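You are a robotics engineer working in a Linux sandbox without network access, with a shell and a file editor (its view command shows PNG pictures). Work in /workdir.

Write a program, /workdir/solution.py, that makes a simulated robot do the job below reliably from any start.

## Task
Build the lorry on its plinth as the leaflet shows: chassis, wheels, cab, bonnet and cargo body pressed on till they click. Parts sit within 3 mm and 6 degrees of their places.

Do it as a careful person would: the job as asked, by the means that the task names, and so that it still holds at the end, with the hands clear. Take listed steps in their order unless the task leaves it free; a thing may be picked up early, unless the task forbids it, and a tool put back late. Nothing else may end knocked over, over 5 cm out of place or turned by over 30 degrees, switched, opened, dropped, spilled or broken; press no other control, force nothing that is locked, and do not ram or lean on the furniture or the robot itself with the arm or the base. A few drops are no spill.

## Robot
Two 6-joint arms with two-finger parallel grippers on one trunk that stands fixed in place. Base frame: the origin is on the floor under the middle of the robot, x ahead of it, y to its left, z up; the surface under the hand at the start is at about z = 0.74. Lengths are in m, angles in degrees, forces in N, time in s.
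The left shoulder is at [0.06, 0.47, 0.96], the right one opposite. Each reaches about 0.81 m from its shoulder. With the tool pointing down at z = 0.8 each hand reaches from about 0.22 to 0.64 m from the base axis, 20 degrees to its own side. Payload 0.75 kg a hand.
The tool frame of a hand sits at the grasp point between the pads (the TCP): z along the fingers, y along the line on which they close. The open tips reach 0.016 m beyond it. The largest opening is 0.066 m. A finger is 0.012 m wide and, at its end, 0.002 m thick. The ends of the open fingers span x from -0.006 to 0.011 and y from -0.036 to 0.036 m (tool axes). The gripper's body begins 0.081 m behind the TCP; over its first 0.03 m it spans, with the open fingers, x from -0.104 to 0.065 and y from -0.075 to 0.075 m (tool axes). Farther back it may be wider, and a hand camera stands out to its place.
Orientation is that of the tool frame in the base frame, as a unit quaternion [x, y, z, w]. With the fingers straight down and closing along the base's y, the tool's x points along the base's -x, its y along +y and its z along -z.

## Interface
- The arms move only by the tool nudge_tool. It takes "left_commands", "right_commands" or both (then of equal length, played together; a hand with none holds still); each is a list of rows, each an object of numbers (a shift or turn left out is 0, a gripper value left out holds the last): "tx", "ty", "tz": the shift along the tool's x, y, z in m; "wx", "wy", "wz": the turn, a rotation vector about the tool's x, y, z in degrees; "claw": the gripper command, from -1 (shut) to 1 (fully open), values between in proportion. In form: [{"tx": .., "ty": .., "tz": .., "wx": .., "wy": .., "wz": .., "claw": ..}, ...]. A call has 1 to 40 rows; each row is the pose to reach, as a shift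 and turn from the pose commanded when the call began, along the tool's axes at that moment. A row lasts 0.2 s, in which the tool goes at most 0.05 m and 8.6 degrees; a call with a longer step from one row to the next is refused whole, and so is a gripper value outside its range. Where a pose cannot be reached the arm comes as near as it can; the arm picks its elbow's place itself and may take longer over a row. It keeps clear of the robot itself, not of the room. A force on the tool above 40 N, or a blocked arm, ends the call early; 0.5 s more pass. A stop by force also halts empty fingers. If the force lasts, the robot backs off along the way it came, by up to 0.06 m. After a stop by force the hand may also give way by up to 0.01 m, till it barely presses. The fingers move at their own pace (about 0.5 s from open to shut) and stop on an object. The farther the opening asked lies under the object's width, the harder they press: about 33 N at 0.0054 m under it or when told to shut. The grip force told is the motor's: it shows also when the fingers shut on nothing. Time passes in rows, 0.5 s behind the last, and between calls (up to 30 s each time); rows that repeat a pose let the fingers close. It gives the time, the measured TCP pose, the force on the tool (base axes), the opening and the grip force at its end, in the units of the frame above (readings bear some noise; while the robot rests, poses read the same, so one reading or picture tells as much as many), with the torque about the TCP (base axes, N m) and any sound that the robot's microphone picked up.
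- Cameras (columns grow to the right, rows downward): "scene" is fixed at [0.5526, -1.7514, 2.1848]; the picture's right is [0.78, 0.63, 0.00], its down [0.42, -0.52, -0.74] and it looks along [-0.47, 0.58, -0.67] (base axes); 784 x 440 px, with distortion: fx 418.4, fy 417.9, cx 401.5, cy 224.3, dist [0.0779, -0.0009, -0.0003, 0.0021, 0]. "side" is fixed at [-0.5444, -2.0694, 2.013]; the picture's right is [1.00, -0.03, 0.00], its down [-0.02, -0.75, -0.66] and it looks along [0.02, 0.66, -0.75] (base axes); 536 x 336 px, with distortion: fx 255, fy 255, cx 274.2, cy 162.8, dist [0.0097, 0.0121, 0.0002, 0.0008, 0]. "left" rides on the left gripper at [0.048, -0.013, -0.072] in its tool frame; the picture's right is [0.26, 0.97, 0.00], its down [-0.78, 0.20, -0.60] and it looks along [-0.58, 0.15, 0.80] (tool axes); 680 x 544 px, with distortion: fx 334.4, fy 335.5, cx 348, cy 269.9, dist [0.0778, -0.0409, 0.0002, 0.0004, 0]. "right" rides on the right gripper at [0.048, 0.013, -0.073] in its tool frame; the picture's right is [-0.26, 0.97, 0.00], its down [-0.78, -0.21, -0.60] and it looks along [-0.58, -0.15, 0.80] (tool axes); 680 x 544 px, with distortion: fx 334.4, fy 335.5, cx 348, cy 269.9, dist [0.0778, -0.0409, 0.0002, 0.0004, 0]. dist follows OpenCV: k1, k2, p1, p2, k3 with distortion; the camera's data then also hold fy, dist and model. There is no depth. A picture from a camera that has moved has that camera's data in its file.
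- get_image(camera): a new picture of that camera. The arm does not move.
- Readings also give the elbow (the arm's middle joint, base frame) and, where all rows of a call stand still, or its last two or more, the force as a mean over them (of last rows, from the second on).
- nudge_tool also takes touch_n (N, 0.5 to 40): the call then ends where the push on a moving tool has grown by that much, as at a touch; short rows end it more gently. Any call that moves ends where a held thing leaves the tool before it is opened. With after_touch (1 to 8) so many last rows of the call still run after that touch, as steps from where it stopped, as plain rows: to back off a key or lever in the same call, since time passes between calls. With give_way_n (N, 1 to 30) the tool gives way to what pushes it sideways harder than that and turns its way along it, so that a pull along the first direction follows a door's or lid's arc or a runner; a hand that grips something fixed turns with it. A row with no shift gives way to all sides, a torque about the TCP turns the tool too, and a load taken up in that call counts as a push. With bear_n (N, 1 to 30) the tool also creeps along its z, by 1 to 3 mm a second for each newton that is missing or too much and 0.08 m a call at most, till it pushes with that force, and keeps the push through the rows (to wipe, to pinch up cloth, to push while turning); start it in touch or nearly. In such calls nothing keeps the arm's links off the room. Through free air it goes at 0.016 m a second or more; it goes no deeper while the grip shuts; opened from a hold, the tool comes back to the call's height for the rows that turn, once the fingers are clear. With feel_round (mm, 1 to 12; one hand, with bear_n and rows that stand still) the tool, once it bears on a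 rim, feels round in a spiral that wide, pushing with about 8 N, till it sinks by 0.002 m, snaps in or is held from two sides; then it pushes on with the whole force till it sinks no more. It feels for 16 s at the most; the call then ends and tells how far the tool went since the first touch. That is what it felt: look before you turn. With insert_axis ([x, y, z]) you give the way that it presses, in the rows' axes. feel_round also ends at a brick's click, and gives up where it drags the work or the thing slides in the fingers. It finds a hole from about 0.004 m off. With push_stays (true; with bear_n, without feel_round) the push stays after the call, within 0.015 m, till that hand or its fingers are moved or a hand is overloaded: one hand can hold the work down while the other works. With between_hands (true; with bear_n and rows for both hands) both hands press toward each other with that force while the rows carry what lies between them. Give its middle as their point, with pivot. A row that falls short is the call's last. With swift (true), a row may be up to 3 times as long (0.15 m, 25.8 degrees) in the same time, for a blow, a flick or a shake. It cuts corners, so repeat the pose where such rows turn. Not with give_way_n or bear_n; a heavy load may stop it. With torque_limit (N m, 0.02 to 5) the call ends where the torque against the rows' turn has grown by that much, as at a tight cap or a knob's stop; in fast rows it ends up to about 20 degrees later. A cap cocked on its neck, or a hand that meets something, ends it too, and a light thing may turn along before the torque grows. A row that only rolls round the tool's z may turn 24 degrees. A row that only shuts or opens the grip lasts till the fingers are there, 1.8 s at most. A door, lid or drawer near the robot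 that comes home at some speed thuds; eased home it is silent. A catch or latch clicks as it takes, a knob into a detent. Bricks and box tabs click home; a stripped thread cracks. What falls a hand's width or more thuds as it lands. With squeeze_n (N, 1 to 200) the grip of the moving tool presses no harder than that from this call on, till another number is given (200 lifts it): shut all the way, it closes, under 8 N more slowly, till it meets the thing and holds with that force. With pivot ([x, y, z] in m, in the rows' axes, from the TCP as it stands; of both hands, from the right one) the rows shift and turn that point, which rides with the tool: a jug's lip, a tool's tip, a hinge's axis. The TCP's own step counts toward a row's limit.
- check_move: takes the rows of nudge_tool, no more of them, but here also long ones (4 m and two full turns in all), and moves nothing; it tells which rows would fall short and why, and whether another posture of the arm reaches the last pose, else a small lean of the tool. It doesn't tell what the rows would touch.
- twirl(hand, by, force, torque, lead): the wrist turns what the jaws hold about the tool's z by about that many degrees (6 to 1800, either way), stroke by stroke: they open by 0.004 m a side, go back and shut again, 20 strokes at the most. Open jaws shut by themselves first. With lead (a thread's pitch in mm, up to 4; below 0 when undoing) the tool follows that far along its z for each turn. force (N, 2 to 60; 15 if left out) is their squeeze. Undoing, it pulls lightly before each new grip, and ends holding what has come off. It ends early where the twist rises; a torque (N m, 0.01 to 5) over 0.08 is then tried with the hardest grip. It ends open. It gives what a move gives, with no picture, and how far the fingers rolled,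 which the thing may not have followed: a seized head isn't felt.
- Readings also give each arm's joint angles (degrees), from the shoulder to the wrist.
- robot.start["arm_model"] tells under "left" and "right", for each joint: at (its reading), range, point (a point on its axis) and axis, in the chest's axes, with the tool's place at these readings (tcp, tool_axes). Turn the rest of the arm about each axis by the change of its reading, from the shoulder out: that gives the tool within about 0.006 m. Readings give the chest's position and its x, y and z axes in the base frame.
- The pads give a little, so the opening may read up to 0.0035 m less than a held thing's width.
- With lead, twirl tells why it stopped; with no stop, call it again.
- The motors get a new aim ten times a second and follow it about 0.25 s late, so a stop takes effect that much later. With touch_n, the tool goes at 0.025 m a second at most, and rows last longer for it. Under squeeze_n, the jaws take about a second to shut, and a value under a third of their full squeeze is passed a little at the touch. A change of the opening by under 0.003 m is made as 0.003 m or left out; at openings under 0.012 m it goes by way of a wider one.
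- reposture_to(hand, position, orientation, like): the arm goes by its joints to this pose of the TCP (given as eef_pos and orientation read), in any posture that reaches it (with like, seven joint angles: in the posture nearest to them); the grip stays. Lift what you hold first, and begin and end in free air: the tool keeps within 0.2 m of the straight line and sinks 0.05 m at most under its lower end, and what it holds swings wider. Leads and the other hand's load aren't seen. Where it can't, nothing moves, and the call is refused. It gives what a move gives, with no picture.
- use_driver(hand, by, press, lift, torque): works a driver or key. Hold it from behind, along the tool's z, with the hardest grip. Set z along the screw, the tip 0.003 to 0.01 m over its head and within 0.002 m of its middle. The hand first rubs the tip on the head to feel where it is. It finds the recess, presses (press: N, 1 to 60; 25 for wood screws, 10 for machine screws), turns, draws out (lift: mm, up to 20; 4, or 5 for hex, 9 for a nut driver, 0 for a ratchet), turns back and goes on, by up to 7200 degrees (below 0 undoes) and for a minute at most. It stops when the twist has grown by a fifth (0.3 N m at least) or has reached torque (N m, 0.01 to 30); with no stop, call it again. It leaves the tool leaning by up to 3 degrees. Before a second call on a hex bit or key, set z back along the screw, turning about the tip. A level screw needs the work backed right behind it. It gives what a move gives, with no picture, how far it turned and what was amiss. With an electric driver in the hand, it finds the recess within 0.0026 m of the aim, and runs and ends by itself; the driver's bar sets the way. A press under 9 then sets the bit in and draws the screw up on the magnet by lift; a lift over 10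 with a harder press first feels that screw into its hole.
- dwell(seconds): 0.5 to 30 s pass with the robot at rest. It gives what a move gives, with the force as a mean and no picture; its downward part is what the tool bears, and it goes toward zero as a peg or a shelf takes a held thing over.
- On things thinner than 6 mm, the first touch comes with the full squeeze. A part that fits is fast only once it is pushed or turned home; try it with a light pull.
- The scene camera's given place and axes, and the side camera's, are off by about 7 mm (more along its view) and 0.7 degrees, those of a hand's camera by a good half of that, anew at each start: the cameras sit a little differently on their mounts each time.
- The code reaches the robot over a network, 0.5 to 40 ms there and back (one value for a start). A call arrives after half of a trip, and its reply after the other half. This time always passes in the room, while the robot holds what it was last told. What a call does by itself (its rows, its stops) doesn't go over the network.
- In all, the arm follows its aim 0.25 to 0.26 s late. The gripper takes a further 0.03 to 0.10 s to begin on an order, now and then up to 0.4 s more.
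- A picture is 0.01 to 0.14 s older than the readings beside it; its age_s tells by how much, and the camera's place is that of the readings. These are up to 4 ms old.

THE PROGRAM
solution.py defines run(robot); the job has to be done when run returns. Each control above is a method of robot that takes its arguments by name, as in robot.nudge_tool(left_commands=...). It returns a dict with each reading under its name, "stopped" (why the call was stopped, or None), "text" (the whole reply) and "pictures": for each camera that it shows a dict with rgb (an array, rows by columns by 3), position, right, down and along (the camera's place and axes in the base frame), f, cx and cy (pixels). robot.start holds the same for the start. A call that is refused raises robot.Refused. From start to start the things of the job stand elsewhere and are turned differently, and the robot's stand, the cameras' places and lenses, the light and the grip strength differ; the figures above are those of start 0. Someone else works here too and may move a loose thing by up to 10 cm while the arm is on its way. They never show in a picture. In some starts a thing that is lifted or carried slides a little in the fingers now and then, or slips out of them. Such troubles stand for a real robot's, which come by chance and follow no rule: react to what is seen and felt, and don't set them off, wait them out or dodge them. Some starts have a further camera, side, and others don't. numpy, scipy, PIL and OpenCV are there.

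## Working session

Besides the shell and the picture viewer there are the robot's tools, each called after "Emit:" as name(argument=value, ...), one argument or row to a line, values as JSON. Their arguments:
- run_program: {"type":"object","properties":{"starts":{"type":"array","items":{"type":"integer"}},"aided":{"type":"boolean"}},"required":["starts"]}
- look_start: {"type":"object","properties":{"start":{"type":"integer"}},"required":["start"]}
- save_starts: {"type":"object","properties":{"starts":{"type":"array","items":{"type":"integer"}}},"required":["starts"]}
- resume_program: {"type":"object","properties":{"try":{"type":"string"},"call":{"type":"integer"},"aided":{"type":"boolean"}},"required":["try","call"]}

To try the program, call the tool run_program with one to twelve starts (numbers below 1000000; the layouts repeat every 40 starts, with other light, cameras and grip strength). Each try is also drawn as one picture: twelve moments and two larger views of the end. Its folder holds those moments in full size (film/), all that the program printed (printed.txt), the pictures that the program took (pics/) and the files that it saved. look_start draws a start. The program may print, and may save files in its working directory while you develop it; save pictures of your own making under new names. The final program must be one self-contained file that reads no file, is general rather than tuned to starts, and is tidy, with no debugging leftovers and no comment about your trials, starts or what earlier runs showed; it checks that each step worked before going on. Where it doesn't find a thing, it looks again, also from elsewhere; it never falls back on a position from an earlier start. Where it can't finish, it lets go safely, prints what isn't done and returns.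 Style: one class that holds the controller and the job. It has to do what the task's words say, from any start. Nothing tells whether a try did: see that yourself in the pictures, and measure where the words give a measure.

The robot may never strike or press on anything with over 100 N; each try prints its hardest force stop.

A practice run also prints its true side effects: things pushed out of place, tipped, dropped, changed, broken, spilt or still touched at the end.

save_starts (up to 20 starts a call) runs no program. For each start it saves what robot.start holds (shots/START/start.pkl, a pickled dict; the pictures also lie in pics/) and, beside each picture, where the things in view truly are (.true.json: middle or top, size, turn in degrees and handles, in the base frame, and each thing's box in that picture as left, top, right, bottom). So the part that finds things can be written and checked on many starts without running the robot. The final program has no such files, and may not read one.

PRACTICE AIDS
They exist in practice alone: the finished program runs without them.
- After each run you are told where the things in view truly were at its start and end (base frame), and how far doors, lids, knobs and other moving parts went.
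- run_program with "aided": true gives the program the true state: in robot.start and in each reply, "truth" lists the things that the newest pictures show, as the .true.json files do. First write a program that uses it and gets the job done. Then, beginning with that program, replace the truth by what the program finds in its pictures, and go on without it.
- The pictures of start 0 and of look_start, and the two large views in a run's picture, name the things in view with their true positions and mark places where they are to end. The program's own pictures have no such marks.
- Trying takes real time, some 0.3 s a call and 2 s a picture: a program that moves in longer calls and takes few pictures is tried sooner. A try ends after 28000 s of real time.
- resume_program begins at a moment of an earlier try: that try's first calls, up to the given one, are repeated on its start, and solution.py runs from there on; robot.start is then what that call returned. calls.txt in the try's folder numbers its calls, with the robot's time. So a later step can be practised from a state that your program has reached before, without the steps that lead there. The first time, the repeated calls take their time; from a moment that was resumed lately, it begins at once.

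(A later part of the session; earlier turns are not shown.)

Emit:
run_program(
  starts=[51,53,67,60,76,46,66,50],
  aided=true,
)

```text
start 51: the program ran to its end; ended at 4082 s after 2765 calls; force stops 0; side effects: none; picture: runs/028_start51/film.png
truly, at the start (base frame, m): slate plinth middle [0.555, 0.055, 0.768], turned -92.0 degrees; lorry engine middle [0.438, 0.317, 0.765], turned -90.0 degrees; lorry radiator middle [0.457, 0.413, 0.77], turned 175.0 degrees; lorry seat middle [0.447, 0.517, 0.753], turned -100.0 degrees; lorry seat middle [0.589, 0.505, 0.762], turned 176.0 degrees; steering column middle [0.59, 0.288, 0.767], turned 18.0 degrees; lorry windscreen middle [0.7, -0.253, 0.767], turned -90.0 degrees; cab roof middle [0.666, -0.113, 0.756], turned -104.0 degrees; lorry fuel tank middle [0.682, 0.443, 0.763], turned -90.0 degrees; oil drum middle [0.59, -0.111, 0.769], turned -90.0 degrees; oil drum middle [0.554, -0.199, 0.769], turned 127.0 degrees; tailgate middle [0.658, -0.253, 0.761], turned -90.0 degrees; lorry chassis middle [0.558, 0.217, 0.764], turned -90.0 degrees; lorry cab middle [0.678, 0.335, 0.787], turned -90.0 degrees; lorry bonnet middle [0.527, 0.351, 0.773], turned -90.0 degrees; cargo body middle [0.43, -0.128, 0.772], turned 101.0 degrees
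truly, at the end (base frame, m): slate plinth middle [0.553, 0.067, 0.768], turned -91.0 degrees; lorry radiator middle [0.422, 0.069, 0.821], turned 89.0 degrees; cab roof middle [0.522, 0.068, 0.88], turned -91.0 degrees; lorry fuel tank middle [0.564, 0.067, 0.815], turned 89.0 degrees; oil drum middle [0.603, 0.089, 0.836], turned 143.0 degrees; oil drum middle [0.603, 0.045, 0.836], turned -112.0 degrees; tailgate middle [0.693, 0.065, 0.828], turned -91.0 degrees; lorry chassis middle [0.552, 0.067, 0.791], turned -91.0 degrees; lorry cab middle [0.522, 0.068, 0.84], turned -91.0 degrees; lorry bonnet middle [0.457, 0.069, 0.818], turned -91.0 degrees; cargo body middle [0.639, 0.066, 0.823], turned -91.0 degrees; lorry wheel middle [0.454, 0.11, 0.782], turned -1.0 degrees; lorry wheel middle [0.658, 0.066, 0.826], turned -165.0 degrees; chassis parts board middle [0.56, 0.325, 0.753], turned -90.0 degrees; body parts board middle [0.557, -0.229, 0.753], turned -90.0 degrees
Not done: pressing home a part that sprang off

start 53: the program ran to its end; ended at 369 s after 322 calls; force stops 0; side effects: lorry chassis is still touched; picture: runs/028_start53/film.png
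truly, at the start (base frame, m): slate plinth middle [0.465, 0.045, 0.768], turned -90.0 degrees; lorry engine middle [0.338, 0.317, 0.765], turned -90.0 degrees; lorry radiator middle [0.353, 0.36, 0.77], turned 20.0 degrees; lorry seat middle [0.41, 0.531, 0.752], turned -1.0 degrees; lorry seat middle [0.508, 0.52, 0.752], turned -19.0 degrees; steering column middle [0.487, 0.321, 0.767], turned -177.0 degrees; lorry windscreen middle [0.592, -0.256, 0.767], turned -90.0 degrees; cab roof middle [0.57, -0.134, 0.756], turned -90.0 degrees; lorry fuel tank middle [0.616, 0.453, 0.763], turned 176.0 degrees; oil drum middle [0.511, -0.083, 0.769], turned -176.0 degrees; oil drum middle [0.526, -0.365, 0.769], turned -85.0 degrees; tailgate middle [0.55, -0.256, 0.761], turned -90.0 degrees; lorry chassis middle [0.458, 0.217, 0.764], turned -90.0 degrees; lorry cab middle [0.572, 0.328, 0.778], turned 16.0 degrees; lorry bonnet middle [0.427, 0.351, 0.773], turned -90.0 degrees; cargo body middle [0.393, -0.121, 0.772], turned -132.0 degrees
truly, at the end (base frame, m): slate plinth middle [0.465, 0.045, 0.768], turned -90.0 degrees; lorry windscreen middle [0.592, -0.256, 0.767], turned -90.0 degrees; cab roof middle [0.57, -0.134, 0.756], turned -90.0 degrees; oil drum middle [0.511, -0.083, 0.769], turned -176.0 degrees; oil drum middle [0.526, -0.365, 0.769], turned -85.0 degrees; tailgate middle [0.55, -0.256, 0.761], turned -90.0 degrees; lorry chassis middle [0.346, 0.474, 1.014], turned -90.0 degrees; lorry cab middle [0.572, 0.328, 0.778], turned 16.0 degrees; lorry bonnet middle [0.427, 0.351, 0.773], turned -90.0 degrees; cargo body middle [0.393, -0.121, 0.772], turned -132.0 degrees; lorry wheel middle [0.342, 0.453, 0.774], turned 149.0 degrees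; lorry wheel middle [0.432, 0.453, 0.774], turned 149.0 degrees; lorry wheel middle [0.334, -0.365, 0.774], turned 150.0 degrees; lorry wheel middle [0.424, -0.366, 0.774], turned 150.0 degrees; lorry wheel middle [0.281, -0.3, 0.756], turned -141.0 degrees; chassis parts board middle [0.46, 0.325, 0.753], turned -90.0 degrees
Not done: step 1 (chassis), step 2 (wheel), step 3 (wheel), step 4 (wheel), step 5 (wheel), step 6 (radiator), step 7 (engine), step 8 (cab), step 9 (bonnet), step 10 (steering), step 11 (seat), step 12 (seat), step 13 (windscreen), step 14 (roof), step 15 (tank), step 16 (cargo), step 17 (drum), step 18 (drum), step 19 (wheel), step 20 (tailgate)

start 67: the program ran to its end; ended at 2489 s after 1818 calls; force stops 0; side effects: none; picture: runs/028_start67/film.png
truly, at the start (base frame, m): slate plinth middle [0.453, 0.029, 0.768], turned -88.0 degrees; lorry engine middle [0.338, 0.317, 0.765], turned -90.0 degrees; lorry radiator middle [0.332, 0.387, 0.77], turned -90.0 degrees; lorry seat middle [0.498, 0.483, 0.77], turned 70.0 degrees; lorry seat middle [0.525, 0.416, 0.77], turned 173.0 degrees; steering column middle [0.396, 0.511, 0.749], turned -161.0 degrees; lorry windscreen middle [0.6, -0.253, 0.767], turned -90.0 degrees; cab roof middle [0.57, -0.119, 0.756], turned 176.0 degrees; lorry fuel tank middle [0.582, 0.443, 0.763], turned -90.0 degrees; oil drum middle [0.473, -0.09, 0.769], turned 28.0 degrees; oil drum middle [0.322, -0.243, 0.769], turned 40.0 degrees; tailgate middle [0.558, -0.253, 0.761], turned -90.0 degrees; lorry chassis middle [0.458, 0.217, 0.764], turned -90.0 degrees; lorry cab middle [0.58, 0.326, 0.778], turned 72.0 degrees; lorry bonnet middle [0.427, 0.351, 0.773], turned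 -90.0 degrees; cargo body middle [0.372, -0.133, 0.772], turned -90.0 degrees
truly, at the end (base frame, m): slate plinth middle [0.454, 0.073, 0.768], turned -87.0 degrees; lorry engine middle [0.358, 0.068, 0.815], turned -87.0 degrees; lorry radiator middle [0.322, 0.066, 0.82], turned 93.0 degrees; lorry seat middle [0.434, 0.093, 0.829], turned -87.0 degrees; lorry seat middle [0.436, 0.051, 0.829], turned -86.0 degrees; lorry windscreen middle [0.397, 0.07, 0.851], turned -87.0 degrees; cab roof middle [0.423, 0.071, 0.878], turned -87.0 degrees; lorry fuel tank middle [0.465, 0.073, 0.813], turned 93.0 degrees; oil drum middle [0.505, 0.053, 0.835], turned 31.0 degrees; oil drum middle [0.503, 0.097, 0.835], turned -12.0 degrees; tailgate middle [0.593, 0.08, 0.827], turned -87.0 degrees; lorry chassis middle [0.452, 0.073, 0.79], turned -87.0 degrees; lorry cab middle [0.423, 0.071, 0.838], turned -87.0 degrees; lorry bonnet middle [0.357, 0.068, 0.817], turned -87.0 degrees; cargo body middle [0.539, 0.077, 0.822], turned -87.0 degrees; lorry wheel middle [0.352, 0.109, 0.781], turned 3.0 degrees
The lorry is built.

start 60: the program ran to its end; ended at 2040 s after 1381 calls; force stops 0; side effects: none; picture: runs/028_start60/film.png
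truly, at the start (base frame, m): slate plinth middle [0.564, 0.053, 0.768], turned -84.0 degrees; lorry engine middle [0.42, 0.307, 0.765], turned 145.0 degrees; lorry radiator middle [0.432, 0.387, 0.77], turned -90.0 degrees; lorry seat middle [0.469, 0.547, 0.747], turned -173.0 degrees; lorry seat middle [0.591, 0.457, 0.77], turned 133.0 degrees; steering column middle [0.608, 0.323, 0.767], turned -90.0 degrees; lorry windscreen middle [0.7, -0.253, 0.767], turned -90.0 degrees; cab roof middle [0.667, -0.097, 0.756], turned -178.0 degrees; lorry fuel tank middle [0.682, 0.443, 0.763], turned -90.0 degrees; oil drum middle [0.563, -0.102, 0.769], turned -63.0 degrees; oil drum middle [0.508, -0.226, 0.769], turned 40.0 degrees; tailgate middle [0.658, -0.253, 0.761], turned -90.0 degrees; lorry chassis middle [0.558, 0.217, 0.764], turned -90.0 degrees; lorry cab middle [0.678, 0.335, 0.787], turned -90.0 degrees; lorry bonnet middle [0.527, 0.351, 0.773], turned -90.0 degrees; cargo body middle [0.472, -0.133, 0.772], turned -90.0 degrees
truly, at the end (base frame, m): slate plinth middle [0.564, 0.08, 0.768], turned -84.0 degrees; lorry engine middle [0.469, 0.07, 0.815], turned -84.0 degrees; lorry radiator middle [0.433, 0.067, 0.82], turned 96.0 degrees; lorry seat middle [0.547, 0.057, 0.829], turned -84.0 degrees; lorry seat middle [0.543, 0.099, 0.829], turned -86.0 degrees; steering column middle [0.523, 0.055, 0.827], turned -128.0 degrees; lorry windscreen middle [0.7, -0.253, 0.767], turned -90.0 degrees; cab roof middle [0.667, -0.097, 0.756], turned -178.0 degrees; lorry fuel tank middle [0.682, 0.447, 0.763], turned -89.0 degrees; oil drum middle [0.563, -0.102, 0.769], turned -63.0 degrees; oil drum middle [0.508, -0.226, 0.769], turned 40.0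 degrees; tailgate middle [0.658, -0.253, 0.761], turned -90.0 degrees; lorry chassis middle [0.562, 0.08, 0.79], turned -84.0 degrees; lorry cab middle [0.533, 0.077, 0.838], turned -84.0 degrees; lorry bonnet middle [0.468, 0.07, 0.817], turned -84.0 degrees; cargo body middle [0.472, -0.133, 0.772], turned -90.0 degrees
Not done: step 13 (windscreen), step 14 (roof), step 15 (tank), step 16 (cargo), step 17 (drum), step 18 (drum), step 19 (wheel), step 20 (tailgate)

start 76: the program ran to its end; ended at 3505 s after 2702 calls; force stops 0; side effects: none; picture: runs/028_start76/film.png
truly, at the start (base frame, m): slate plinth middle [0.559, 0.043, 0.768], turned -84.0 degrees; lorry engine middle [0.438, 0.317, 0.765], turned -90.0 degrees; lorry radiator middle [0.432, 0.387, 0.77], turned -90.0 degrees; lorry seat middle [0.49, 0.503, 0.767], turned 55.0 degrees; lorry seat middle [0.605, 0.349, 0.77], turned 62.0 degrees; steering column middle [0.541, 0.489, 0.767], turned 9.0 degrees; lorry windscreen middle [0.7, -0.253, 0.767], turned -90.0 degrees; cab roof middle [0.678, -0.131, 0.756], turned -90.0 degrees; lorry fuel tank middle [0.682, 0.443, 0.763], turned -90.0 degrees; oil drum middle [0.598, -0.085, 0.769], turned -93.0 degrees; oil drum middle [0.681, -0.361, 0.769], turned -70.0 degrees; tailgate middle [0.658, -0.253, 0.761], turned -90.0 degrees; lorry chassis middle [0.558, 0.217, 0.764], turned -90.0 degrees; lorry cab middle [0.678, 0.335, 0.787], turned -90.0 degrees; lorry bonnet middle [0.527, 0.351, 0.773], turned -90.0 degrees; cargo body middle [0.472, -0.133, 0.772], turned -90.0 degrees
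truly, at the end (base frame, m): slate plinth middle [0.559, 0.072, 0.768], turned -84.0 degrees; lorry radiator middle [0.428, 0.057, 0.82], turned 96.0 degrees; steering column middle [0.519, 0.046, 0.827], turned -61.0 degrees; cab roof middle [0.528, 0.068, 0.878], turned -84.0 degrees; lorry fuel tank middle [0.57, 0.073, 0.813], turned 96.0 degrees; oil drum middle [0.607, 0.099, 0.835], turned -96.0 degrees; oil drum middle [0.611, 0.055, 0.835], turned 60.0 degrees; tailgate middle [0.698, 0.086, 0.827], turned -84.0 degrees; lorry chassis middle [0.557, 0.071, 0.79], turned -84.0 degrees; lorry cab middle [0.529, 0.068, 0.838], turned -84.0 degrees; lorry bonnet middle [0.463, 0.061, 0.817], turned -84.0 degrees; cargo body middle [0.644, 0.081, 0.822], turned -84.0 degrees; lorry wheel middle [0.464, 0.02, 0.781], turned -174.0 degrees; lorry wheel middle [0.648, 0.04, 0.781], turned 6.0 degrees; lorry wheel middle [0.664, 0.083, 0.825], turned -145.0 degrees; chassis parts board middle [0.56, 0.327, 0.753], turned -90.0 degrees
The lorry is built.

start 46: the program ran to its end; ended at 3084 s after 2523 calls; force stops 0; side effects: none; picture: runs/028_start46/film.png
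truly, at the start (base frame, m): slate plinth middle [0.464, 0.064, 0.768], turned -91.0 degrees; lorry engine middle [0.338, 0.317, 0.765], turned -90.0 degrees; lorry radiator middle [0.332, 0.387, 0.77], turned -90.0 degrees; lorry seat middle [0.541, 0.482, 0.77], turned -51.0 degrees; lorry seat middle [0.508, 0.375, 0.77], turned -27.0 degrees; steering column middle [0.5, 0.305, 0.767], turned 128.0 degrees; lorry windscreen middle [0.585, -0.252, 0.767], turned -91.0 degrees; cab roof middle [0.566, -0.091, 0.756], turned 148.0 degrees; lorry fuel tank middle [0.615, 0.444, 0.763], turned -65.0 degrees; oil drum middle [0.514, -0.039, 0.754], turned 178.0 degrees; oil drum middle [0.481, -0.245, 0.769], turned 92.0 degrees; tailgate middle [0.543, -0.251, 0.761], turned -91.0 degrees; lorry chassis middle [0.458, 0.217, 0.764], turned -90.0 degrees; lorry cab middle [0.578, 0.335, 0.787], turned -90.0 degrees; lorry bonnet middle [0.427, 0.351, 0.773], turned -90.0 degrees; cargo body middle [0.337, -0.123, 0.772], turned -136.0 degrees
truly, at the end (base frame, m): slate plinth middle [0.469, 0.082, 0.768], turned -90.0 degrees; lorry engine middle [0.373, 0.081, 0.815], turned -90.0 degrees; lorry radiator middle [0.337, 0.081, 0.82], turned -90.0 degrees; lorry seat middle [0.45, 0.102, 0.829], turned -90.0 degrees; steering column middle [0.426, 0.061, 0.827], turned 75.0 degrees; lorry windscreen middle [0.412, 0.081, 0.851], turned -90.0 degrees; cab roof middle [0.546, -0.032, 0.752], turned 180.0 degrees; lorry fuel tank middle [0.615, 0.444, 0.763], turned -65.0 degrees; oil drum middle [0.412, -0.016, 0.754], turned 151.0 degrees; oil drum middle [0.481, -0.237, 0.769], turned 93.0 degrees; tailgate middle [0.544, -0.242, 0.761], turned -90.0 degrees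; lorry chassis middle [0.467, 0.082, 0.79], turned -90.0 degrees; lorry cab middle [0.438, 0.082, 0.838], turned -90.0 degrees; lorry bonnet middle [0.372, 0.081, 0.817], turned -90.0 degrees; cargo body middle [0.336, -0.118, 0.772], turned -135.0 degrees; lorry wheel middle [0.554, 0.123, 0.781], turned -180.0 degrees
Not done: step 14 (roof), step 15 (tank), step 16 (cargo), step 17 (drum), step 18 (drum), step 19 (wheel), step 20 (tailgate)

start 66: the program ran to its end; ended at 2927 s after 1438 calls; force stops 0; side effects: none; picture: runs/028_start66/film.png
truly, at the start (base frame, m): slate plinth middle [0.457, 0.051, 0.768], turned -94.0 degrees; lorry engine middle [0.338, 0.317, 0.765], turned -90.0 degrees; lorry radiator middle [0.338, 0.366, 0.77], turned -177.0 degrees; lorry seat middle [0.377, 0.504, 0.762], turned -174.0 degrees; lorry seat middle [0.496, 0.472, 0.77], turned 129.0 degrees; steering column middle [0.298, 0.511, 0.749], turned 18.0 degrees; lorry windscreen middle [0.6, -0.253, 0.767], turned -90.0 degrees; cab roof middle [0.578, -0.131, 0.756], turned -90.0 degrees; lorry fuel tank middle [0.594, 0.426, 0.763], turned 88.0 degrees; oil drum middle [0.506, -0.123, 0.769], turned -23.0 degrees; oil drum middle [0.281, -0.392, 0.761], turned 2.0 degrees; lorry chassis middle [0.458, 0.217, 0.764], turned -90.0 degrees; lorry cab middle [0.578, 0.335, 0.787], turned -90.0 degrees; lorry bonnet middle [0.427, 0.351, 0.773], turned -90.0 degrees; cargo body middle [0.372, -0.133, 0.772], turned -90.0 degrees; lorry wheel middle [0.342, 0.453, 0.774], turned 150.0 degrees
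truly, at the end (base frame, m): slate plinth middle [0.466, 0.076, 0.768], turned -93.0 degrees; lorry engine middle [0.37, 0.08, 0.815], turned -92.0 degrees; lorry radiator middle [0.334, 0.082, 0.82], turned 87.0 degrees; lorry seat middle [0.496, 0.472, 0.77], turned 129.0 degrees; lorry windscreen middle [0.6, -0.253, 0.767], turned -90.0 degrees; cab roof middle [0.578, -0.131, 0.756], turned -90.0 degrees; lorry fuel tank middle [0.594, 0.426, 0.763], turned 88.0 degrees; oil drum middle [0.506, -0.123, 0.769], turned -23.0 degrees; oil drum middle [0.281, -0.392, 0.761], turned 2.0 degrees; tailgate middle [0.558, -0.253, 0.761], turned -90.0 degrees; lorry chassis middle [0.464, 0.076, 0.79], turned -93.0 degrees; lorry cab middle [0.435, 0.077, 0.838], turned -93.0 degrees; lorry bonnet middle [0.369, 0.08, 0.817], turned -93.0 degrees; cargo body middle [0.372, -0.133, 0.772], turned -90.0 degrees; lorry wheel middle [0.368, 0.122, 0.781], turned -3.0 degrees; lorry wheel middle [0.553, 0.113, 0.781], turned 177.0 degrees
Not done: step 10 (steering), step 11 (seat), step 12 (seat), step 13 (windscreen), step 14 (roof), step 15 (tank), step 16 (cargo), step 17 (drum), step 18 (drum), step 19 (wheel), step 20 (tailgate)

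start 50: the program ran to its end; ended at 3107 s after 1860 calls; force stops 1, the hardest at 40 N; side effects: none; picture: runs/028_start50/film.png
truly, at the start (base frame, m): slate plinth middle [0.456, 0.108, 0.768], turned -91.0 degrees; lorry engine middle [0.313, 0.36, 0.765], turned 150.0 degrees; lorry radiator middle [0.43, 0.586, 0.746], turned -6.0 degrees; lorry seat middle [0.496, 0.47, 0.77], turned 6.0 degrees; lorry seat middle [0.33, 0.542, 0.77], turned 172.0 degrees; steering column middle [0.503, 0.405, 0.767], turned 95.0 degrees; lorry windscreen middle [0.596, -0.212, 0.767], turned -92.0 degrees; cab roof middle [0.578, -0.089, 0.756], turned -92.0 degrees; lorry fuel tank middle [0.604, 0.486, 0.763], turned 117.0 degrees; oil drum middle [0.484, -0.101, 0.769], turned -129.0 degrees; oil drum middle [0.515, -0.284, 0.769], turned -43.0 degrees; tailgate middle [0.554, -0.21, 0.761], turned -92.0 degrees; lorry chassis middle [0.458, 0.267, 0.764], turned -90.0 degrees; lorry cab middle [0.578, 0.385, 0.787], turned -90.0 degrees; lorry bonnet middle [0.427, 0.401, 0.773], turned -90.0 degrees; cargo body middle [0.338, -0.054, 0.772], turned -8.0 degrees
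truly, at the end (base frame, m): slate plinth middle [0.46, 0.112, 0.768], turned -91.0 degrees; lorry radiator middle [0.329, 0.114, 0.82], turned 89.0 degrees; lorry seat middle [0.499, 0.471, 0.77], turned 7.0 degrees; lorry seat middle [0.333, 0.543, 0.77], turned 173.0 degrees; steering column middle [0.429, 0.098, 0.828], turned -24.0 degrees; lorry windscreen middle [0.596, -0.212, 0.767], turned -92.0 degrees; cab roof middle [0.578, -0.089, 0.756], turned -92.0 degrees; lorry fuel tank middle [0.607, 0.487, 0.763], turned 117.0 degrees; oil drum middle [0.484, -0.101, 0.769], turned -129.0 degrees; oil drum middle [0.515, -0.284, 0.769], turned -43.0 degrees; tailgate middle [0.554, -0.21, 0.761], turned -92.0 degrees; lorry chassis middle [0.458, 0.112, 0.79], turned -91.0 degrees; lorry cab middle [0.43, 0.113, 0.839], turned -91.0 degrees; lorry bonnet middle [0.363, 0.114, 0.817], turned -91.0 degrees; cargo body middle [0.338, -0.054, 0.772], turned -8.0 degrees; lorry wheel middle [0.546, 0.152, 0.781], turned 179.0 degrees
Not done: pressing home a part that sprang off, step 10 (steering), step 11 (seat), step 12 (seat), step 13 (windscreen), step 14 (roof), step 15 (tank), step 16 (cargo), step 17 (drum), step 18 (drum), step 19 (wheel), step 20 (tailgate)
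```

```bash
cd /workdir; for s in 53 60 46; do echo == $s; grep -E "SETBACK|: tow|: found|push back|again|heard: (pop|thud)" runs/028_start$s/log.txt | grep -v judge | cut -c1-150; done
```

```text
== 53
  353 0 chassis: SETBACK RuntimeError('the chassis does not go down') 
  369 0 chassis: SETBACK RuntimeError('no place to put the chassis') 
  369 0 chassis: SETBACK RuntimeError('no place to put the chassis') 
  369 0 chassis: SETBACK RuntimeError('no place to put the chassis') 
  369 end: SETBACK RuntimeError('no place to put the chassis') 
  369 end: SETBACK RuntimeError('no place to put the chassis') 
  369 end: SETBACK RuntimeError('no place to put the chassis') 
  369 end: SETBACK RuntimeError('no place to put the chassis') 
== 60
  188 1 wheel: tow left 1.7 [-89.4  11.2   0.1] [-0.  -0.  -7.1]
  244 1 wheel: found [ 4.3  3.1 -0.1] [0.  0.  3.7]
  722 4 wheel: tow left 0.7 [-32.2  19.8  -0. ] [-0.1  0.  -3.3]
  774 4 wheel: found [ 0.8  2.5 -0. ] [ 0. -0.  2.]
 1019 7 cab: tow left 0.4 [-23.6   3.1   0.1] [-0.1 -0.  -2.1]
 1076 7 cab: found [-3.4  1.6 -0.1] [0.1 0.  1.2]
 1704 12 windscreen: SETBACK RuntimeError('no way to grasp the windscreen') 
 1748 12 windscreen: SETBACK RuntimeError('no way to grasp the windscreen') 
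 1783 12 windscreen: SETBACK RuntimeError('no way to grasp the windscreen') 
 1818 12 windscreen: SETBACK RuntimeError('no way to grasp the windscreen') 
 1853 12 windscreen: SETBACK RuntimeError('no way to grasp the windscreen') 
 1889 12 windscreen: SETBACK RuntimeError('no way to grasp the windscreen') 
 1924 12 windscreen: SETBACK RuntimeError('no way to grasp the windscreen') 
 1959 12 windscreen: SETBACK RuntimeError('no way to grasp the windscreen') 
 1978 end: push back left [[-1.4, -1.5, -1.4], [inf, inf, inf]] [145.2 -12.   -0. ] [0.  0.  5.4]
 2040 end: found [ 0.2  8.6 -0.1] [ 0.   0.  -0.4]
== 46
  633 4 wheel: tow left 0.5 [-88.4  12.9  -0.1] [ 0.  -0.   0.9]
  695 4 wheel: found [7.  2.2 0. ] [-0.   0.  -0.5]
 1490 10 seat: SETBACK RuntimeError('the seat does not go down') 
 1749 10 seat: SETBACK RuntimeError('the seat does not go down') 
 2260 11 seat: SETBACK RuntimeError('the seat does not go down') 
 2614 13 roof: SETBACK RuntimeError('the fingers missed the roof') 
 2803 13 roof: SETBACK RuntimeError('no way to grasp the roof') 
 2832 13 roof: SETBACK RuntimeError('no way to grasp the roof') 
 2861 13 roof: SETBACK RuntimeError('no way to grasp the roof') 
 2890 13 roof: SETBACK RuntimeError('no way to grasp the roof') 
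 2920 13 roof: SETBACK RuntimeError('no way to grasp the roof') 
 2932 end: push back left [[-1.6, -1.6, -1.4], [-0.1, -0.6, -0.6]] [ 77.2 -10.5   0. ] [ 0.  -0.  -0.6]
 2999 end: found [ 6.2 13.4 -0. ] [-0.  -0.   1.4]
```

```bash
cd /workdir && for s in 66 50 51 67 76; do echo == $s; grep -E "SETBACK|: tow|: found|push back|again|heard: (pop|thud)" runs/028_start$s/log.txt | grep -v judge | cut -c1-150; done
```

```text
== 66
  608 4 wheel: tow left 0.5 [-81.9  21.3   0.2] [0.  0.1 3.9]
  665 4 wheel: found [ 5.7  2.1 -0.2] [-0.  -0.1 -2.2]
 1289 9 steering: SETBACK RuntimeError('the steering is nowhere to be seen') 
 1471 9 steering: SETBACK RuntimeError('the steering is nowhere to be seen') 
 1649 9 steering: SETBACK RuntimeError('the steering is nowhere to be seen') 
 1835 9 steering: SETBACK RuntimeError('the steering is nowhere to be seen') 
 2034 9 steering: SETBACK RuntimeError('the steering is nowhere to be seen') 
 2233 9 steering: SETBACK RuntimeError('the steering is nowhere to be seen') 
 2417 9 steering: SETBACK RuntimeError('the steering is nowhere to be seen') 
 2627 9 steering: SETBACK RuntimeError('the steering is nowhere to be seen') 
 2641 end: push back left [[-1.6, -1.1, 0.1], [1.0, 0.5, 1.3]] [ 75.9 -12.1   0. ] [ 0.  -0.  -3.3]
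  #1296 nudge_ l n20 [86.6  1.5  2.8] F[-9.5  1.3 -3. ] w59.8 g1 heard: pop
 2703 end: found [ 7.3  8.3 -0.1] [-0.   0.   1.3]
 2703 end: again 0 
 2703 end: SETBACK RuntimeError('no way to press') 
 2703 end: again 8 
 2738 end: again 3 
 2806 end: again 1 
 2872 end: again 7 
== 50
  520 4 wheel: tow left 0.3 [-75.1  -1.4   0. ] [-0.  -0.   1.3]
  576 4 wheel: found [ 1.4  1.1 -0. ] [ 0.   0.  -0.4]
  919 7 cab: SETBACK RuntimeError('stopped in row 5 (left hand): the held thing left the tool; the commanded pose is now the measured one') 
  #629 nudge_ l n2 [0. 0. 0.] F[-0.6 -0.6  0.4] w65.7 g0 heard: thud
 1083 8 bonnet: SETBACK RuntimeError('the bonnet is not where it was') 
 1370 9 steering: SETBACK RuntimeError('the steering sits badly in the fingers') 
 1498 9 steering: SETBACK RuntimeError('the steering sits badly in the fingers') 
 1525 9 steering: SETBACK RuntimeError('the steering sits badly in the fingers') 
 1625 9 steering: SETBACK RuntimeError('stopped in row 4 (left hand): the force on the tool passed its limit at 40 N (the readings are from after the 
 1649 9 steering: SETBACK RuntimeError('the steering sits badly in the fingers') 
  #1229 nudge_ l n4 [  7.3  -2.5 -20.7] F[ 0.5  0.5 -1.4] w21.3 g32 heard: pop | stops so far: 1, the hardest at 40 N
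 1890 9 steering: again 7 
 1944 9 steering: again 8 
 1980 9 steering: again 0 
 2020 9 steering: again 3 
  #1414 nudge_ r n3 [ 0.1 -4.5 -3.2] F[0.9 3.6 0.4] w0.0 g24 heard: pop | stops so far: 1, the hardest at 40 N
 2088 9 steering: again 1 
  #1461 nudge_ l n10 [  0.7  -3.4 -42.7] F[-1.4  0.6  0.2] w0.0 g25 heard: pop | stops so far: 1, the hardest at 40 N
 2166 9 steering: again 4 
 2238 9 steering: again 2 
 2327 9 steering: SETBACK RuntimeError('the steering is not seated') 
 2564 9 steering: SETBACK RuntimeError('the steering is nowhere to be seen') 
 2786 9 steering: SETBACK RuntimeError('the steering is nowhere to be seen') 
 3003 9 steering: SETBACK RuntimeError('the steering is nowhere to be seen') 
 3012 end: push back left [[0.6, 1.7, 2.9], [inf, inf, inf]] [85.6 -0.6  0. ] [-0.   0.  -2.3]
  #1825 nudge_ l n22 [ 96.7 -11.    4.2] F[-11.4   1.   -3.3] w60.0 g0 heard: pop | stops so far: 1, the hardest at 40 N
 3072 end: found [ 4.   3.2 -0. ] [0.  0.  0.4]
 3072 end: again 0 
== 51
  224 0 chassis: SETBACK RuntimeError('stopped in row 4 (left hand): the held thing left the tool; the commanded pose is now the measured one') 
  752 4 wheel: tow left 0.8 [-41.3  11.5   0.2] [ 0.  -0.   2.3]
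  805 4 wheel: found [-1.8  1.5 -0.3] [-0.   0.1 -1.3]
 1071 7 cab: tow left 0.4 [-21.2   2.5   0.2] [ 0.1 -0.1  1. ]
 1125 7 cab: found [-1.9  0.5 -0.1] [-0.1  0.1 -0.6]
 1249 8 bonnet: SETBACK RuntimeError('stopped in row 5 (left hand): the held thing left the tool; the commanded pose is now the measured one') 
  #1214 nudge_ l n3 [ 0.2  0.1 -0.3] F[-0.6  2.  -0.2] w25.0 g30 heard: pop
 1760 10 seat: SETBACK RuntimeError('the seat does not go down') 
 1912 10 seat: again 7 
 1959 10 seat: again 8 
 1991 10 seat: again 0 
 2027 10 seat: again 3 
 2090 10 seat: again 4 
 2167 10 seat: again 1 
  #1530 nudge_ l n10 [  2.5  -5.  -41.8] F[-1.2  0.5 -0.6] w0.0 g23 heard: pop
 2237 10 seat: again 2 
 2652 13 roof: SETBACK RuntimeError('the fingers missed the roof') 
 3149 16 drum: SETBACK RuntimeError('the drum is not where it was') 
 3748 end: push back left [[-1.5, -1.6, -1.4], [inf, inf, inf]] [132.2 -19.9   0. ] [-0.  -0.  -2.3]
  #2602 nudge_ l n31 [145.6   8.8  13.7] F[-12.   -0.4  -1.9] w60.0 g0 heard: pop
 3820 end: found [-0.5  8.9 -0. ] [-0.   0.   0.7]
 3908 end: again 0 
 3908 end: SETBACK RuntimeError('no way to press') 
 3908 end: again 8 
 3944 end: again 3 
 4020 end: again 1 
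== 67
  542 4 wheel: tow left 0.7 [-68.1  38.1   0.2] [ 0.  -0.   2.4]
  598 4 wheel: found [ 5.4  5.2 -0.4] [-0.   0.  -1.3]
 2007 17 drum: SETBACK RuntimeError('the drum is not where it was') 
 2421 end: push back left [[-1.6, -0.8, 0.4], [-1.0, -0.4, 0.8]] [61.5 -8.5  0. ] [ 0. -0. -1.]
 2489 end: found [ 2.9  7.8 -0. ] [-0.  -0.   0.9]
== 76
  307 1 wheel: tow left 2.0 [-80.6  13.3  -0.1] [ 0.  -0.  -5.7]
  356 1 wheel: found [3.8 3.2 0. ] [-0.   0.   3.2]
  901 4 wheel: tow left 0.8 [-33.1  29.5  -0. ] [-0.   0.  -2.1]
  953 4 wheel: found [-1.   4.  -0.1] [ 0.  -0.   0.9]
 1331 7 cab: tow left 0.4 [-23.6   0.4   0.5] [-0.1 -0.  -1.9]
 1387 7 cab: found [-5.2 -2.4 -0.6] [ 0.1 -0.  -0.1]
 2397 14 tank: SETBACK RuntimeError('the tank sits badly in the fingers') 
 3346 end: push back left [[-1.4, -1.5, -1.4], [inf, inf, 0.0]] [134.3 -11.6   0. ] [-0. -0.  5.]
 3416 end: found [1.4 5.2 0. ] [ 0.  -0.   0.7]
```

```bash
cd /workdir && grep -v judge runs/028_start53/log.txt | sed -n '/0 chassis: plan/,$p' | cut -c1-260 | head -70
```

```text
   94 0 chassis: plan left 0.7 regrasp False hands 0 [-3.6  0.  30.5] [  0. 165.   0.]
  #43 nudge_ l n2 [0. 0. 0.] F[ 0.7  0.7 -0.2] w65.9 g0 
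  #44 nudge_ l n16 [-113.4 -250.4  215.7] F[-2.   1.6  0.4] w65.9 g0 
  look [13] tool [-0.5 -0.5  1. ] plinth [ 0.1 -0.2 -0. ] left:0.84/126 plin:0.50/113 chas:0.49/668 cab:0.59/282 bonn:0.68/384 stee:0.56/59
  #47 nudge_ l n5 [-1.6  6.9 24.2] F[-0.8  1.2 -0.6] w65.9 g0 
  look [14] tool [-0.5 -0.2 -0. ] plinth [ 0.  0. -0.] left:0.84/123 plin:0.41/102 chas:0.41/599 cab:0.57/290 bonn:0.58/240
  #50 nudge_ l n4 [-0.7  0.2 20.1] F[0.8 0.2 0.5] w65.9 g0 
  look [15] tool [-0.2 -0.  -0.2] plinth [-0.  0. -0.] left:0.84/119 chas:0.39/625 cab:0.57/286 bonn:0.55/157
  #53 nudge_ l n3 [ 0.3 -0.1  0.3] F[-0.9  1.3 -1. ] w65.9 g0 
  #54 nudge_ l n2 [0. 0. 0.] F[-1.4  0.9  0.2] w39.4 g29 
  #55 nudge_ l n5 [ -6.6  -0.2 -29.1] F[ 1.7 -0.7 -1.7] w39.4 g29 
  #56 nudge_ l n24 [  -6.  -180.   -23.5] F[-3.   2.7 -1.6] w39.4 g29 
  145 0 chassis: search chassis from 0.41 [0. 0. 0.] [0. 0. 0.]
  look [16] tool [-0.6 -1.6 -1.5] plinth [ 0.4 -0.1 -0. ] hand [-0.2  0.1  0.3  0.4  0.7 -0.1] left:0.63/140 righ:0.39/126 plin:0.85/167 chas:0.41/601 drum:0.59/123
  #59 nudge_ r n2 [0. 0. 0.] F[ 0.  -0.1  0.3] w65.9 g0 
  #60 nudge_ r n19 [-180.9  386.7  152.1] F[1.2 0.7 0.8] w65.9 g0 
  153 0 chassis: search chassis from 0.42 [0. 0. 0.] [0. 0. 0.]
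  look [17, 18] tool [ 0.3 -0.1 -0. ] plinth [-0.5 -0.   0. ] hand [-0.3 -0.   0.2 -0.1  0.1  0. ] left:0.68/178 righ:0.58/238 plin:0.64/527 chas:0.42/1269 cab:0.50/288 bonn:0.44/129 stee:0.46/70 roof:0.72/201 drum:0.67/346
  #64 nudge_ l n3 [ 2.   0.9 11.9] F[ 1.2 -0.4 -1.6] w39.4 g29 
  #65 nudge_ l n3 [-0.1 -0.2 -0.5] F[-1.7  2.1 -1.8] w39.4 g29 
  #66 nudge_ l n3 [-0.2 -0.1 -0.4] F[ 1.8 -1.7 -1.4] w39.4 g29 
  #67 nudge_ l n3 [-0.1 -0.  -0.3] F[-1.   0.2 -2. ] w39.4 g28 
  look [19, 20] tool [-0.2 -0.2  0.1] plinth [-0.  -0.1  0. ] hand [-0.  -0.   0.  -0.1  0.   0. ] left:0.65/173 righ:0.57/239 plin:0.65/466 chas:0.43/1239 cab:0.50/287 bonn:0.45/119 stee:0.44/70 roof:0.74/192 drum:0.67/297
  162 0 chassis: before [-0.3  1.  11.2] [0.4 0.1 0. ]
        truth: est-true rel. plinth [-29.   -0.1  -0.2] tilt 0 (plinth [ 2.1 -1.4  0.5])
  #71 nudge_ l n3 [-0.1 -0.1 -0.4] F[ 2.4 -2.8 -0.6] w39.4 g29 
  #72 nudge_ l n3 [-0.1 -0.1 -0.5] F[ 1.3 -0.4 -2.1] w39.4 g29 
  #73 nudge_ l n3 [-0.1 -0.1 -0.4] F[-0.2 -0.6 -1.6] w39.4 g29 
  #74 nudge_ l n3 [-0.1 -0.1 -0.3] F[ 3.1 -3.2 -1.5] w39.4 g29 
  creep e7 n55 (left/aside/press) 9.6/0.8/0 8.5/0.1/0 7.4/0.6/0 7.1/0.7/2 7.0/0.8/3 7.0/0.9/2 7.1/0.9/4 7.1/0.8/2 7.2/0.2/1 7.2/0.2/3 7.2/0.2/5 7.2/0.2/6 7.3/0.1/6 7.3/0.3/6 7.2/0.4/4 7.3/0.4/0 7.2/0.7/-2 7.0/0.9/-1 7.0/1.9/2
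  208 0 chassis: search chassis from 0.44 [0. 0. 0.] [0. 0. 0.]
  look [21, 22] tool [ 0.2 -0.5 -0.4] plinth [-0.1 -0.2  0. ] hand [-0.2 -0.1  0.  -0.3  0.6  0.1] left:0.67/168 righ:0.56/240 plin:0.66/443 chas:0.44/1207 cab:0.51/287 bonn:0.46/123 stee:0.43/70 roof:0.76/185 drum:0.67/299
  208 0 chassis: crept [-2.7 -0.6  9.3] [0.4 0.2 0.1]
        truth: est-true rel. plinth [-28.4   0.3  -0.1] tilt 0 (plinth [ 2.  -1.6  0.5])
  #134 nudge_ l n4 [ -8.5  -0.  -14.3] F[ 1.8 -0.8 -2.2] w39.4 g29 
  213 0 chassis: search chassis from 0.43 [0. 0. 0.] [0. 0. 0.]
  look [23, 24] tool [ 0.1 -0.2 -0.2] plinth [-0.  0.  0.] hand [ 0.3 -0.   0.1 -0.4 -0.1  0.1] left:0.67/172 righ:0.56/240 plin:0.65/493 chas:0.43/1219 cab:0.50/287 bonn:0.48/130 stee:0.43/70 seat:0.47/43 roof:0.75/193 drum:0.67/305
  #138 nudge_ l n3 [-2.1  1.1  3.5] F[ 0.1 -0.2 -2.6] w39.4 g29 
  #139 nudge_ l n3 [-0.4 -0.1 -0.3] F[ 0.1  0.5 -1.3] w39.4 g29 
  #140 nudge_ l n3 [-0.2 -0.2 -0.1] F[ 2.8 -2.3 -1.1] w39.4 g29 
  look [25, 26] tool [0.4 0.2 0.5] plinth [-0. -0. -0.] hand [-0.  -0.  -0.  -0.1  0.   0. ] left:0.66/167 righ:0.57/238 plin:0.64/484 chas:0.42/1238 cab:0.50/287 bonn:0.45/107 stee:0.44/71 seat:0.46/43 roof:0.72/196 drum:0.67/304
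  220 0 chassis: before [ 0.3  0.4 12.2] [ 0.1 -0.1  0.1]
        truth: est-true rel. plinth [-28.4   0.4  -0.2] tilt 1 (plinth [ 2.  -1.6  0.4])
  #144 nudge_ l n2 [ 4.6  3.1 10.7] F[ 1.1 -2.1 -1.1] w39.4 g29 
  creep e7 n49 (left/aside/press) 7.5/1.4/0 7.2/1.4/2 7.2/1.3/3 7.1/0.9/0 7.0/1.1/3 7.0/1.0/1 7.2/0.7/-3 7.2/0.2/-3 7.2/0.3/3 7.3/1.0/6 7.2/1.3/6 7.2/1.4/4 7.1/0.6/-0 7.3/0.7/-3 7.2/1.5/-3 7.0/1.8/1 7.0/1.6/6
  258 0 chassis: search chassis from 0.42 [0. 0. 0.] [0. 0. 0.]
  look [27, 28] tool [ 0.8 -0.7 -0.4] plinth [-0.1 -0.   0. ] hand [-0.2  0.  -0.1  0.1  0.8 -0.1] left:0.66/164 righ:0.56/239 plin:0.66/453 chas:0.42/1222 cab:0.51/287 bonn:0.45/106 stee:0.44/71 seat:0.47/42 roof:0.74/186 drum:0.67/299
  258 0 chassis: crept [-1.2  0.9  9.2] [0.2 0.4 0.5]
        truth: est-true rel. plinth [-28.8  -0.1  -0.2] tilt 0 (plinth [ 1.9 -1.6  0.4])
  #197 nudge_ l n4 [ -9.9   1.1 -12.7] F[ 1.6 -1.8 -1.7] w39.4 g29 
  263 0 chassis: search chassis from 0.43 [0. 0. 0.] [0. 0. 0.]
  look [29, 30] tool [ 0.1 -0.  -0.4] plinth [-0. -0. -0.] hand [-0.4 -0.1  0.1 -0.2 -0.1  0.1] left:0.69/157 righ:0.57/239 plin:0.64/484 chas:0.42/1229 cab:0.52/288 bonn:0.47/112 stee:0.44/71 seat:0.47/42 roof:0.73/187 drum:0.67/304
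  #201 nudge_ l n3 [ 0.1 -0.7  3.4] F[ 0.3 -1.5 -1.6] w39.4 g30 
  #202 nudge_ l n3 [-0.2 -0.1 -0.3] F[ 0.8 -2.2 -1.6] w39.4 g29 
  look [31, 32] tool [0.1 0.1 0.1] plinth [0. 0. 0.] hand [-0.1 -0.   0.1 -0.1 -0.   0. ] left:0.69/138 righ:0.57/239 plin:0.64/485 chas:0.43/1238 cab:0.52/288 bonn:0.46/101 stee:0.44/71 seat:0.46/42 roof:0.72/190 drum:0.67/306
  269 0 chassis: before [-0.1  0.2 12.5] [ 0.1  0.  -0.1]
        truth: est-true rel. plinth [-27.8   0.2   0.1] tilt 1 (plinth [ 1.9 -1.6  0.4])
  creep e7 n98 (left/aside/press) 8.0/0.7/-0 7.5/0.8/1 7.2/1.3/-1 7.4/0.9/-6 7.2/1.6/5 7.3/1.3/-2 7.1/1.3/-9 7.0/1.5/3 6.9/1.6/4 7.0/2.0/5 7.0/2.5/6 7.1/2.7/6 7.1/2.8/7 7.2/3.5/8
  342 0 chassis: search chassis from 0.43 [0. 0. 0.] [0. 0. 0.]
  look [33, 34] tool [ 0.6  0.1 -0.4] plinth [-0.   0.1 -0. ] hand [-0.5 -0.   0.1 -0.3  0.3  0.2] left:0.77/103 righ:0.57/240 plin:0.65/461 chas:0.43/1214 cab:0.52/288 bonn:0.47/114 stee:0.43/71 seat:0.46/41 roof:0.75/176 drum:0.67/299
  342 0 chassis: crept [-3.8  2.9  9.2] [ 0.6  0.3 -0.1]
        truth: est-true rel. plinth [-27.4  -0.3  -0.2] tilt 0 (plinth [ 1.8 -1.5  0.4])
  #308 nudge_ l n4 [ -6.4  -0.7 -10.3] F[ 0.9 -1.1 -1.8] w39.4 g29 
  347 0 chassis: search chassis from 0.43 [0. 0. 0.] [0. 0. 0.]
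  look [35, 36] tool [ 0.5  0.4 -0.1] plinth [-0. -0. -0.] hand [-0.1 -0.1  0.  -0.3 -0.1  0.1] left:0.78/102 righ:0.57/242 plin:0.64/498 chas:0.43/1228 cab:0.52/288 bonn:0.47/121 stee:0.43/71 seat:0.47/42 roof:0.72/181 drum:0.67/307
  #312 nudge_ l n3 [-3.  -2.5  3.6] F[-1.3  1.9 -1.6] w39.4 g29 
  #313 nudge_ l n3 [-0.1 -0.1  0.1] F[-0.1  0.  -1.8] w39.4 g29 
  look [37, 38] tool [-0.3 -0.1 -0.1] plinth [-0. -0.  0.] hand [-0.  0. -0.  0. -0.  0.] left:0.78/99 righ:0.58/238 plin:0.64/491 chas:0.43/1236 cab:0.52/288 bonn:0.45/102 stee:0.44/71 seat:0.47/41 roof:0.70/188 drum:0.66/311
  353 0 chassis: before [-0.1  0.4 13.1] [-0.   0.  -0.1]
        truth: est-true rel. plinth [-27.8   0.4  -0.3] tilt 1 (plinth [ 1.8 -1.5  0.4])
```

```bash
cd /workdir && sed -n 1,180p src/g_move.py
```

```text
    # ------------------------------------------------------------ moving

    def play(self, tracks):
        """Sends (arm, commanded poses) tracks in step; tells whether they ran to their end."""
        length = max(len(poses) for _, poses in tracks)
        for begin in range(0, length, 40):
            rows, ends = {}, []
            for arm, poses in tracks:
                poses = [poses[min(k, len(poses) - 1)] for k in range(begin, min(begin + 40, length))]
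                shifts = [gap(arm.command, T) * ([1] * 3 + [180 / np.pi] * 3) for T in poses]
                rows[arm.name + '_commands'] = [
                    dict(zip(('tx', 'ty', 'tz', 'wx', 'wy', 'wz'), map(float, v)), claw=arm.claw) for v in shifts]
                ends.append(poses[-1])
            self.read(self.robot.nudge_tool(**rows))
            text, stopped = self.reply['text'], self.reply['stopped']
            for (arm, _), end in zip(tracks, ends):
                arm.command = arm.reading if stopped else end
                arm.adrift |= bool(stopped) or 'out of reach' in text
            if stopped:
                return False
        return True

    def drive(self, tracks):
        """Plays tracks that have to run to their end."""
        if not self.play([(arm, self.bridged(arm.command, poses)) for arm, poses in tracks]):
            raise RuntimeError(self.reply['stopped'])

    def lead(self, arm, q, drift):
        """How far the command has to lead soft joints that drift up (1), down (-1) or not at all."""
        sag = np.array([[[0, 0.85, 0.2, 0.2, 0.2, 0]], [[0, 0.3, 0.2, 0.2, 0.2, 0]]]) * gravity_load(arm.side, q)
        falling, rising = arm.lag[:, None] - sag
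        return (rising + falling) / 2 + drift * (rising - falling) / 2

    def track(self, arm, waypoints, pace, force=np.zeros(3)):
        """Commanded poses that take the readings through the waypoints, and the joints' drift at the end."""
        path = [arm.q]
        for q in waypoints:
            tools = forward(arm.side, np.linspace(path[-1], q, 9)).tool
            strides = np.linalg.norm(np.reshape([gap(A, B) for A, B in zip(tools, tools[1:])], (-1, 2, 3)), axis=2)
            path += list(np.linspace(path[-1], q, int(8 * (strides / [0.032, 0.11]).max() / pace) + 2)[1:])
        drifts = [np.zeros(6)]
        for change in np.diff(path, axis=0):
            drifts.append(np.clip(drifts[-1] + change / 0.1, -1, 1))
        path, drifts = np.array(path[1:] + path[-1:] * 2), np.array(drifts[1:] + drifts[-1:] + drifts[:1])
        commands = path + self.lead(arm, path, drifts) + give(arm.side, path, force, TIP_CORNERS.mean(0))
        return forward(arm.side, commands).tool, drifts[-2]

    @staticmethod
    def bridged(start, poses):
        """The poses, with others in between wherever a row would be too long."""
        rows = [start]
        for T in poses:
            last, v = rows[-1], gap(rows[-1], T)
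            count = int(max(np.linalg.norm(v[:3]) / 0.048, np.linalg.norm(v[3:]) / 0.145)) + 1
            rows += [last @ step(v * k / count) for k in range(1, count + 1)]
        return rows[1:]

    def follow(self, arm, waypoints, pace=1.0, learn=True):
        poses, drift = self.track(arm, waypoints, pace)
        self.drive([(arm, poses)])
        if learn:
            arm.lag += 0.3 * np.clip(waypoints[-1] - arm.q, -0.4, 0.4) * np.array([drift == -1, drift == 1])

    def line(self, arm, T):
        """Waypoints of the straight way to T, as far as the arm reaches."""
        start = self.tool(arm)
        v = gap(start, T)
        count = int(np.linalg.norm(v[:3]) / 0.012) + 1
        q = self.joints(arm, np.array([start @ step(v * k / count) for k in range(1, count + 1)]))
        return list(q[np.cumprod(joint_room(q) > -4) > 0]) or [arm.q]

    def settle(self, arm, T, within=0.0007):
        """Goes straight to a pose nearby, and corrects until the readings agree."""
        for _ in range(4):
            error = gap(self.tool(arm), T)
            if np.linalg.norm(error[:3]) < within and np.linalg.norm(error[3:]) < within * 12:
                return
            self.follow(arm, self.line(arm, T), 0.4)

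    def open_to(self, arm, width):
        arm.claw = float(np.clip(2 * width / FULL_OPENING - 1, -1, 1))
        self.drive([(arm, [arm.command] * 2)])

    def park(self, arm):
        """Takes an arm out of the way; there, an absolute move makes its commanded pose known again."""
        if arm.command is not None and np.abs(arm.q - PARK).max() > 4:
            self.travel(arm, PARK)
        if arm.adrift:
            arm.command, arm.adrift = forward(arm.side, PARK).tool, False
            self.read(self.robot.reposture_to(
                hand=arm.name, position=arm.command[:3, 3].tolist(), like=np.insert(PARK, 2, 0).tolist(),
                orientation=Rotation.from_matrix(arm.command[:3, :3]).as_quat().tolist()))

    def exert(self, arm, T, force, point):
        """Pushes with a point of the tool, so that the tool keeps the pose T for all that its joints give."""
        q = self.joints(arm, T)[None]
        bend = give(arm.side, q, force, point)
        command = forward(arm.side, q + bend + self.lead(arm, q, np.clip(bend / 0.2, -1, 1))).tool[0]
        self.drive([(arm, [arm.command @ step(gap(arm.command, command) / 2), command, command])])

    def push(self, arm, way, point, forces):
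        """Pushes along a way, harder and harder, till it clicks or gives way; level pushes slant down, never up."""
        start, extra, sounds = self.tool(arm), np.zeros(3), self.snaps + self.pops
        slanted = way - Z * 0.25 * (1 + way[2])
        for force in forces:
            shift = self.tool(arm)[:3, 3] - start[:3, 3]
            if self.snaps + self.pops > sounds or np.linalg.norm(shift) > 0.008:
                break
            self.exert(arm, pose(way * (shift @ way)) @ start, slanted * force + extra, point)
            extra = np.clip(extra + 0.6 * np.clip(slanted * force + arm.force, -5, 5), -10, (10, 10, -10 * way[2]))

    def lean(self, arm, degrees):
        """Sets the joints' aims so far from where they would rest."""
        q = arm.q[None]
        way = gap(arm.command, forward(arm.side, q + self.lead(arm, q, 0) + degrees).tool[0])
        shares = np.linspace(0, 1, int(np.linalg.norm(way[:3]) / 0.012) + 2)[1:]
        self.drive([(arm, [arm.command @ step(way * share) for share in shares])])

    def relax(self, arm, force=np.zeros(3)):
        self.lean(arm, give(arm.side, arm.q, force, PINCH_POINT))

    def band(self, arm):
        """The middle and the half width of the leads within which an arm's joints stick."""
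        middle, edge = self.lead(arm, np.array([arm.q] * 2), np.c_[0:2])
        return middle, 0.85 * (edge - middle)

    def steer(self, arm, point, wanted, bias):
        """The plain shift of the command that makes the sticking joints move a point as wanted, and their changes."""
        rates, (middle, half) = point_rates(arm.side, arm.q, point), self.band(arm)
        lead, shift = np.clip(joints_for(arm.side, arm.command) - arm.q - middle - bias, -half, half), np.zeros(3)
        for reach in (0.002, 0.001, 0.0005, 0.0002):
            shifts = shift + reach * self.scatter
            leads = lead + shifts @ np.linalg.inv(rates)[:, :3].T
            changes = leads - (1 - CREEPING) * np.clip(leads, -half, half)
            errors = (changes @ rates.T - np.r_[wanted, 0, 0, 0]) * np.repeat([1, 0.04], 3)
            k = ((errors ** 2).sum(1) + 0.01 * (shifts ** 2).sum(1)).argmin()
            shift = shifts[k]
        return shift, changes[k]

    def creep(self, arm, T, point, way, entry):
        """Edges a point of the tool along a way to where it is at T; where it catches, from entry on, it circles."""
        heading = np.linalg.solve(point_rates(arm.side, arm.q, point), np.r_[way, 0, 0, 0])
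        self.lean(arm, self.band(arm)[1] * np.clip(heading * 0.03, -0.8, 0.8))
        across, bias, offset, mark, stuck, free = np.linalg.svd(way[None])[2][1:], 0.0, 0.0, np.inf, 0, 0.0
        slack, sounds = (arm.command - arm.reading)[:3, 3], self.snaps + self.pops
        for _ in range(160):
            error, q = apply(T, point) - apply(self.tool(arm), point), arm.q
            left, lead, stuck = error @ way, (arm.command - arm.reading)[:3, 3] @ way, stuck + 1
            aside, clear, inside = error - way * left, left > entry + 0.002, left < entry - 0.003
            if left < mark - 0.0007:
                offset = -aside if stuck > 9 and not clear else offset
                free = lead if left > entry or mark > 1 else min(lead, free + 0.001)
                mark, stuck = left, 0
            angle = np.sqrt(5.5 * max(stuck - 7, 0)) * (not clear)
            self.trace(left, aside, (lead - free) * 1000, -arm.force @ way, stuck)
            arrived, blocked = left < (0.0015 if stuck > 3 else -0.001), angle > 15 or stuck > 15 and (clear or not entry)
            if arrived or blocked or self.snaps + self.pops > sounds:
                break
            aside = aside + offset + np.array([np.cos(angle), np.sin(angle)]) @ across * angle * 0.00013
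            ahead = 0.0014 if inside else 0.001 * np.clip(1.5 - np.linalg.norm(aside) / 0.001, 0.4, 1)
            shift, changes = self.steer(arm, point, aside * (0.25 if inside else 0.5) + way * ahead, bias)
            strain = across @ ((arm.command - arm.reading)[:3, 3] + shift - slack) @ across
            shift -= strain * (1 - LEADS[2] / max(np.linalg.norm(strain), LEADS[2]))
            shift -= way * max(lead + shift @ way - free - LEADS[not (clear or inside)] - 0.0001 * stuck, 0)
            self.drive([(arm, [pose(shift) @ arm.command])])
            bias = np.clip(bias + 0.3 * (changes - arm.q + q), -0.4, 0.4)
        self.drive([(arm, [pose(way * min(free - lead, 0)) @ arm.command])])

    # ------------------------------------------------------------ keeping clear

    def limbs(self, arm, q=None):
        """An arm's fingers, hand and forearm as obstacles."""
        q = arm.q if q is None else q
        chain = forward(arm.side, q + self.misreading(arm, q))
        along = Rotation.align_vectors([chain.points[3] - chain.points[2]], [Z])[0].as_matrix()
        return self.fingers(chain.tool, arm.width) + [
            (self.forms['hand'], chain.tool), (self.forms['forearm'], pose(chain.points[2], along))]

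    def obstacles(self, but=()):
```

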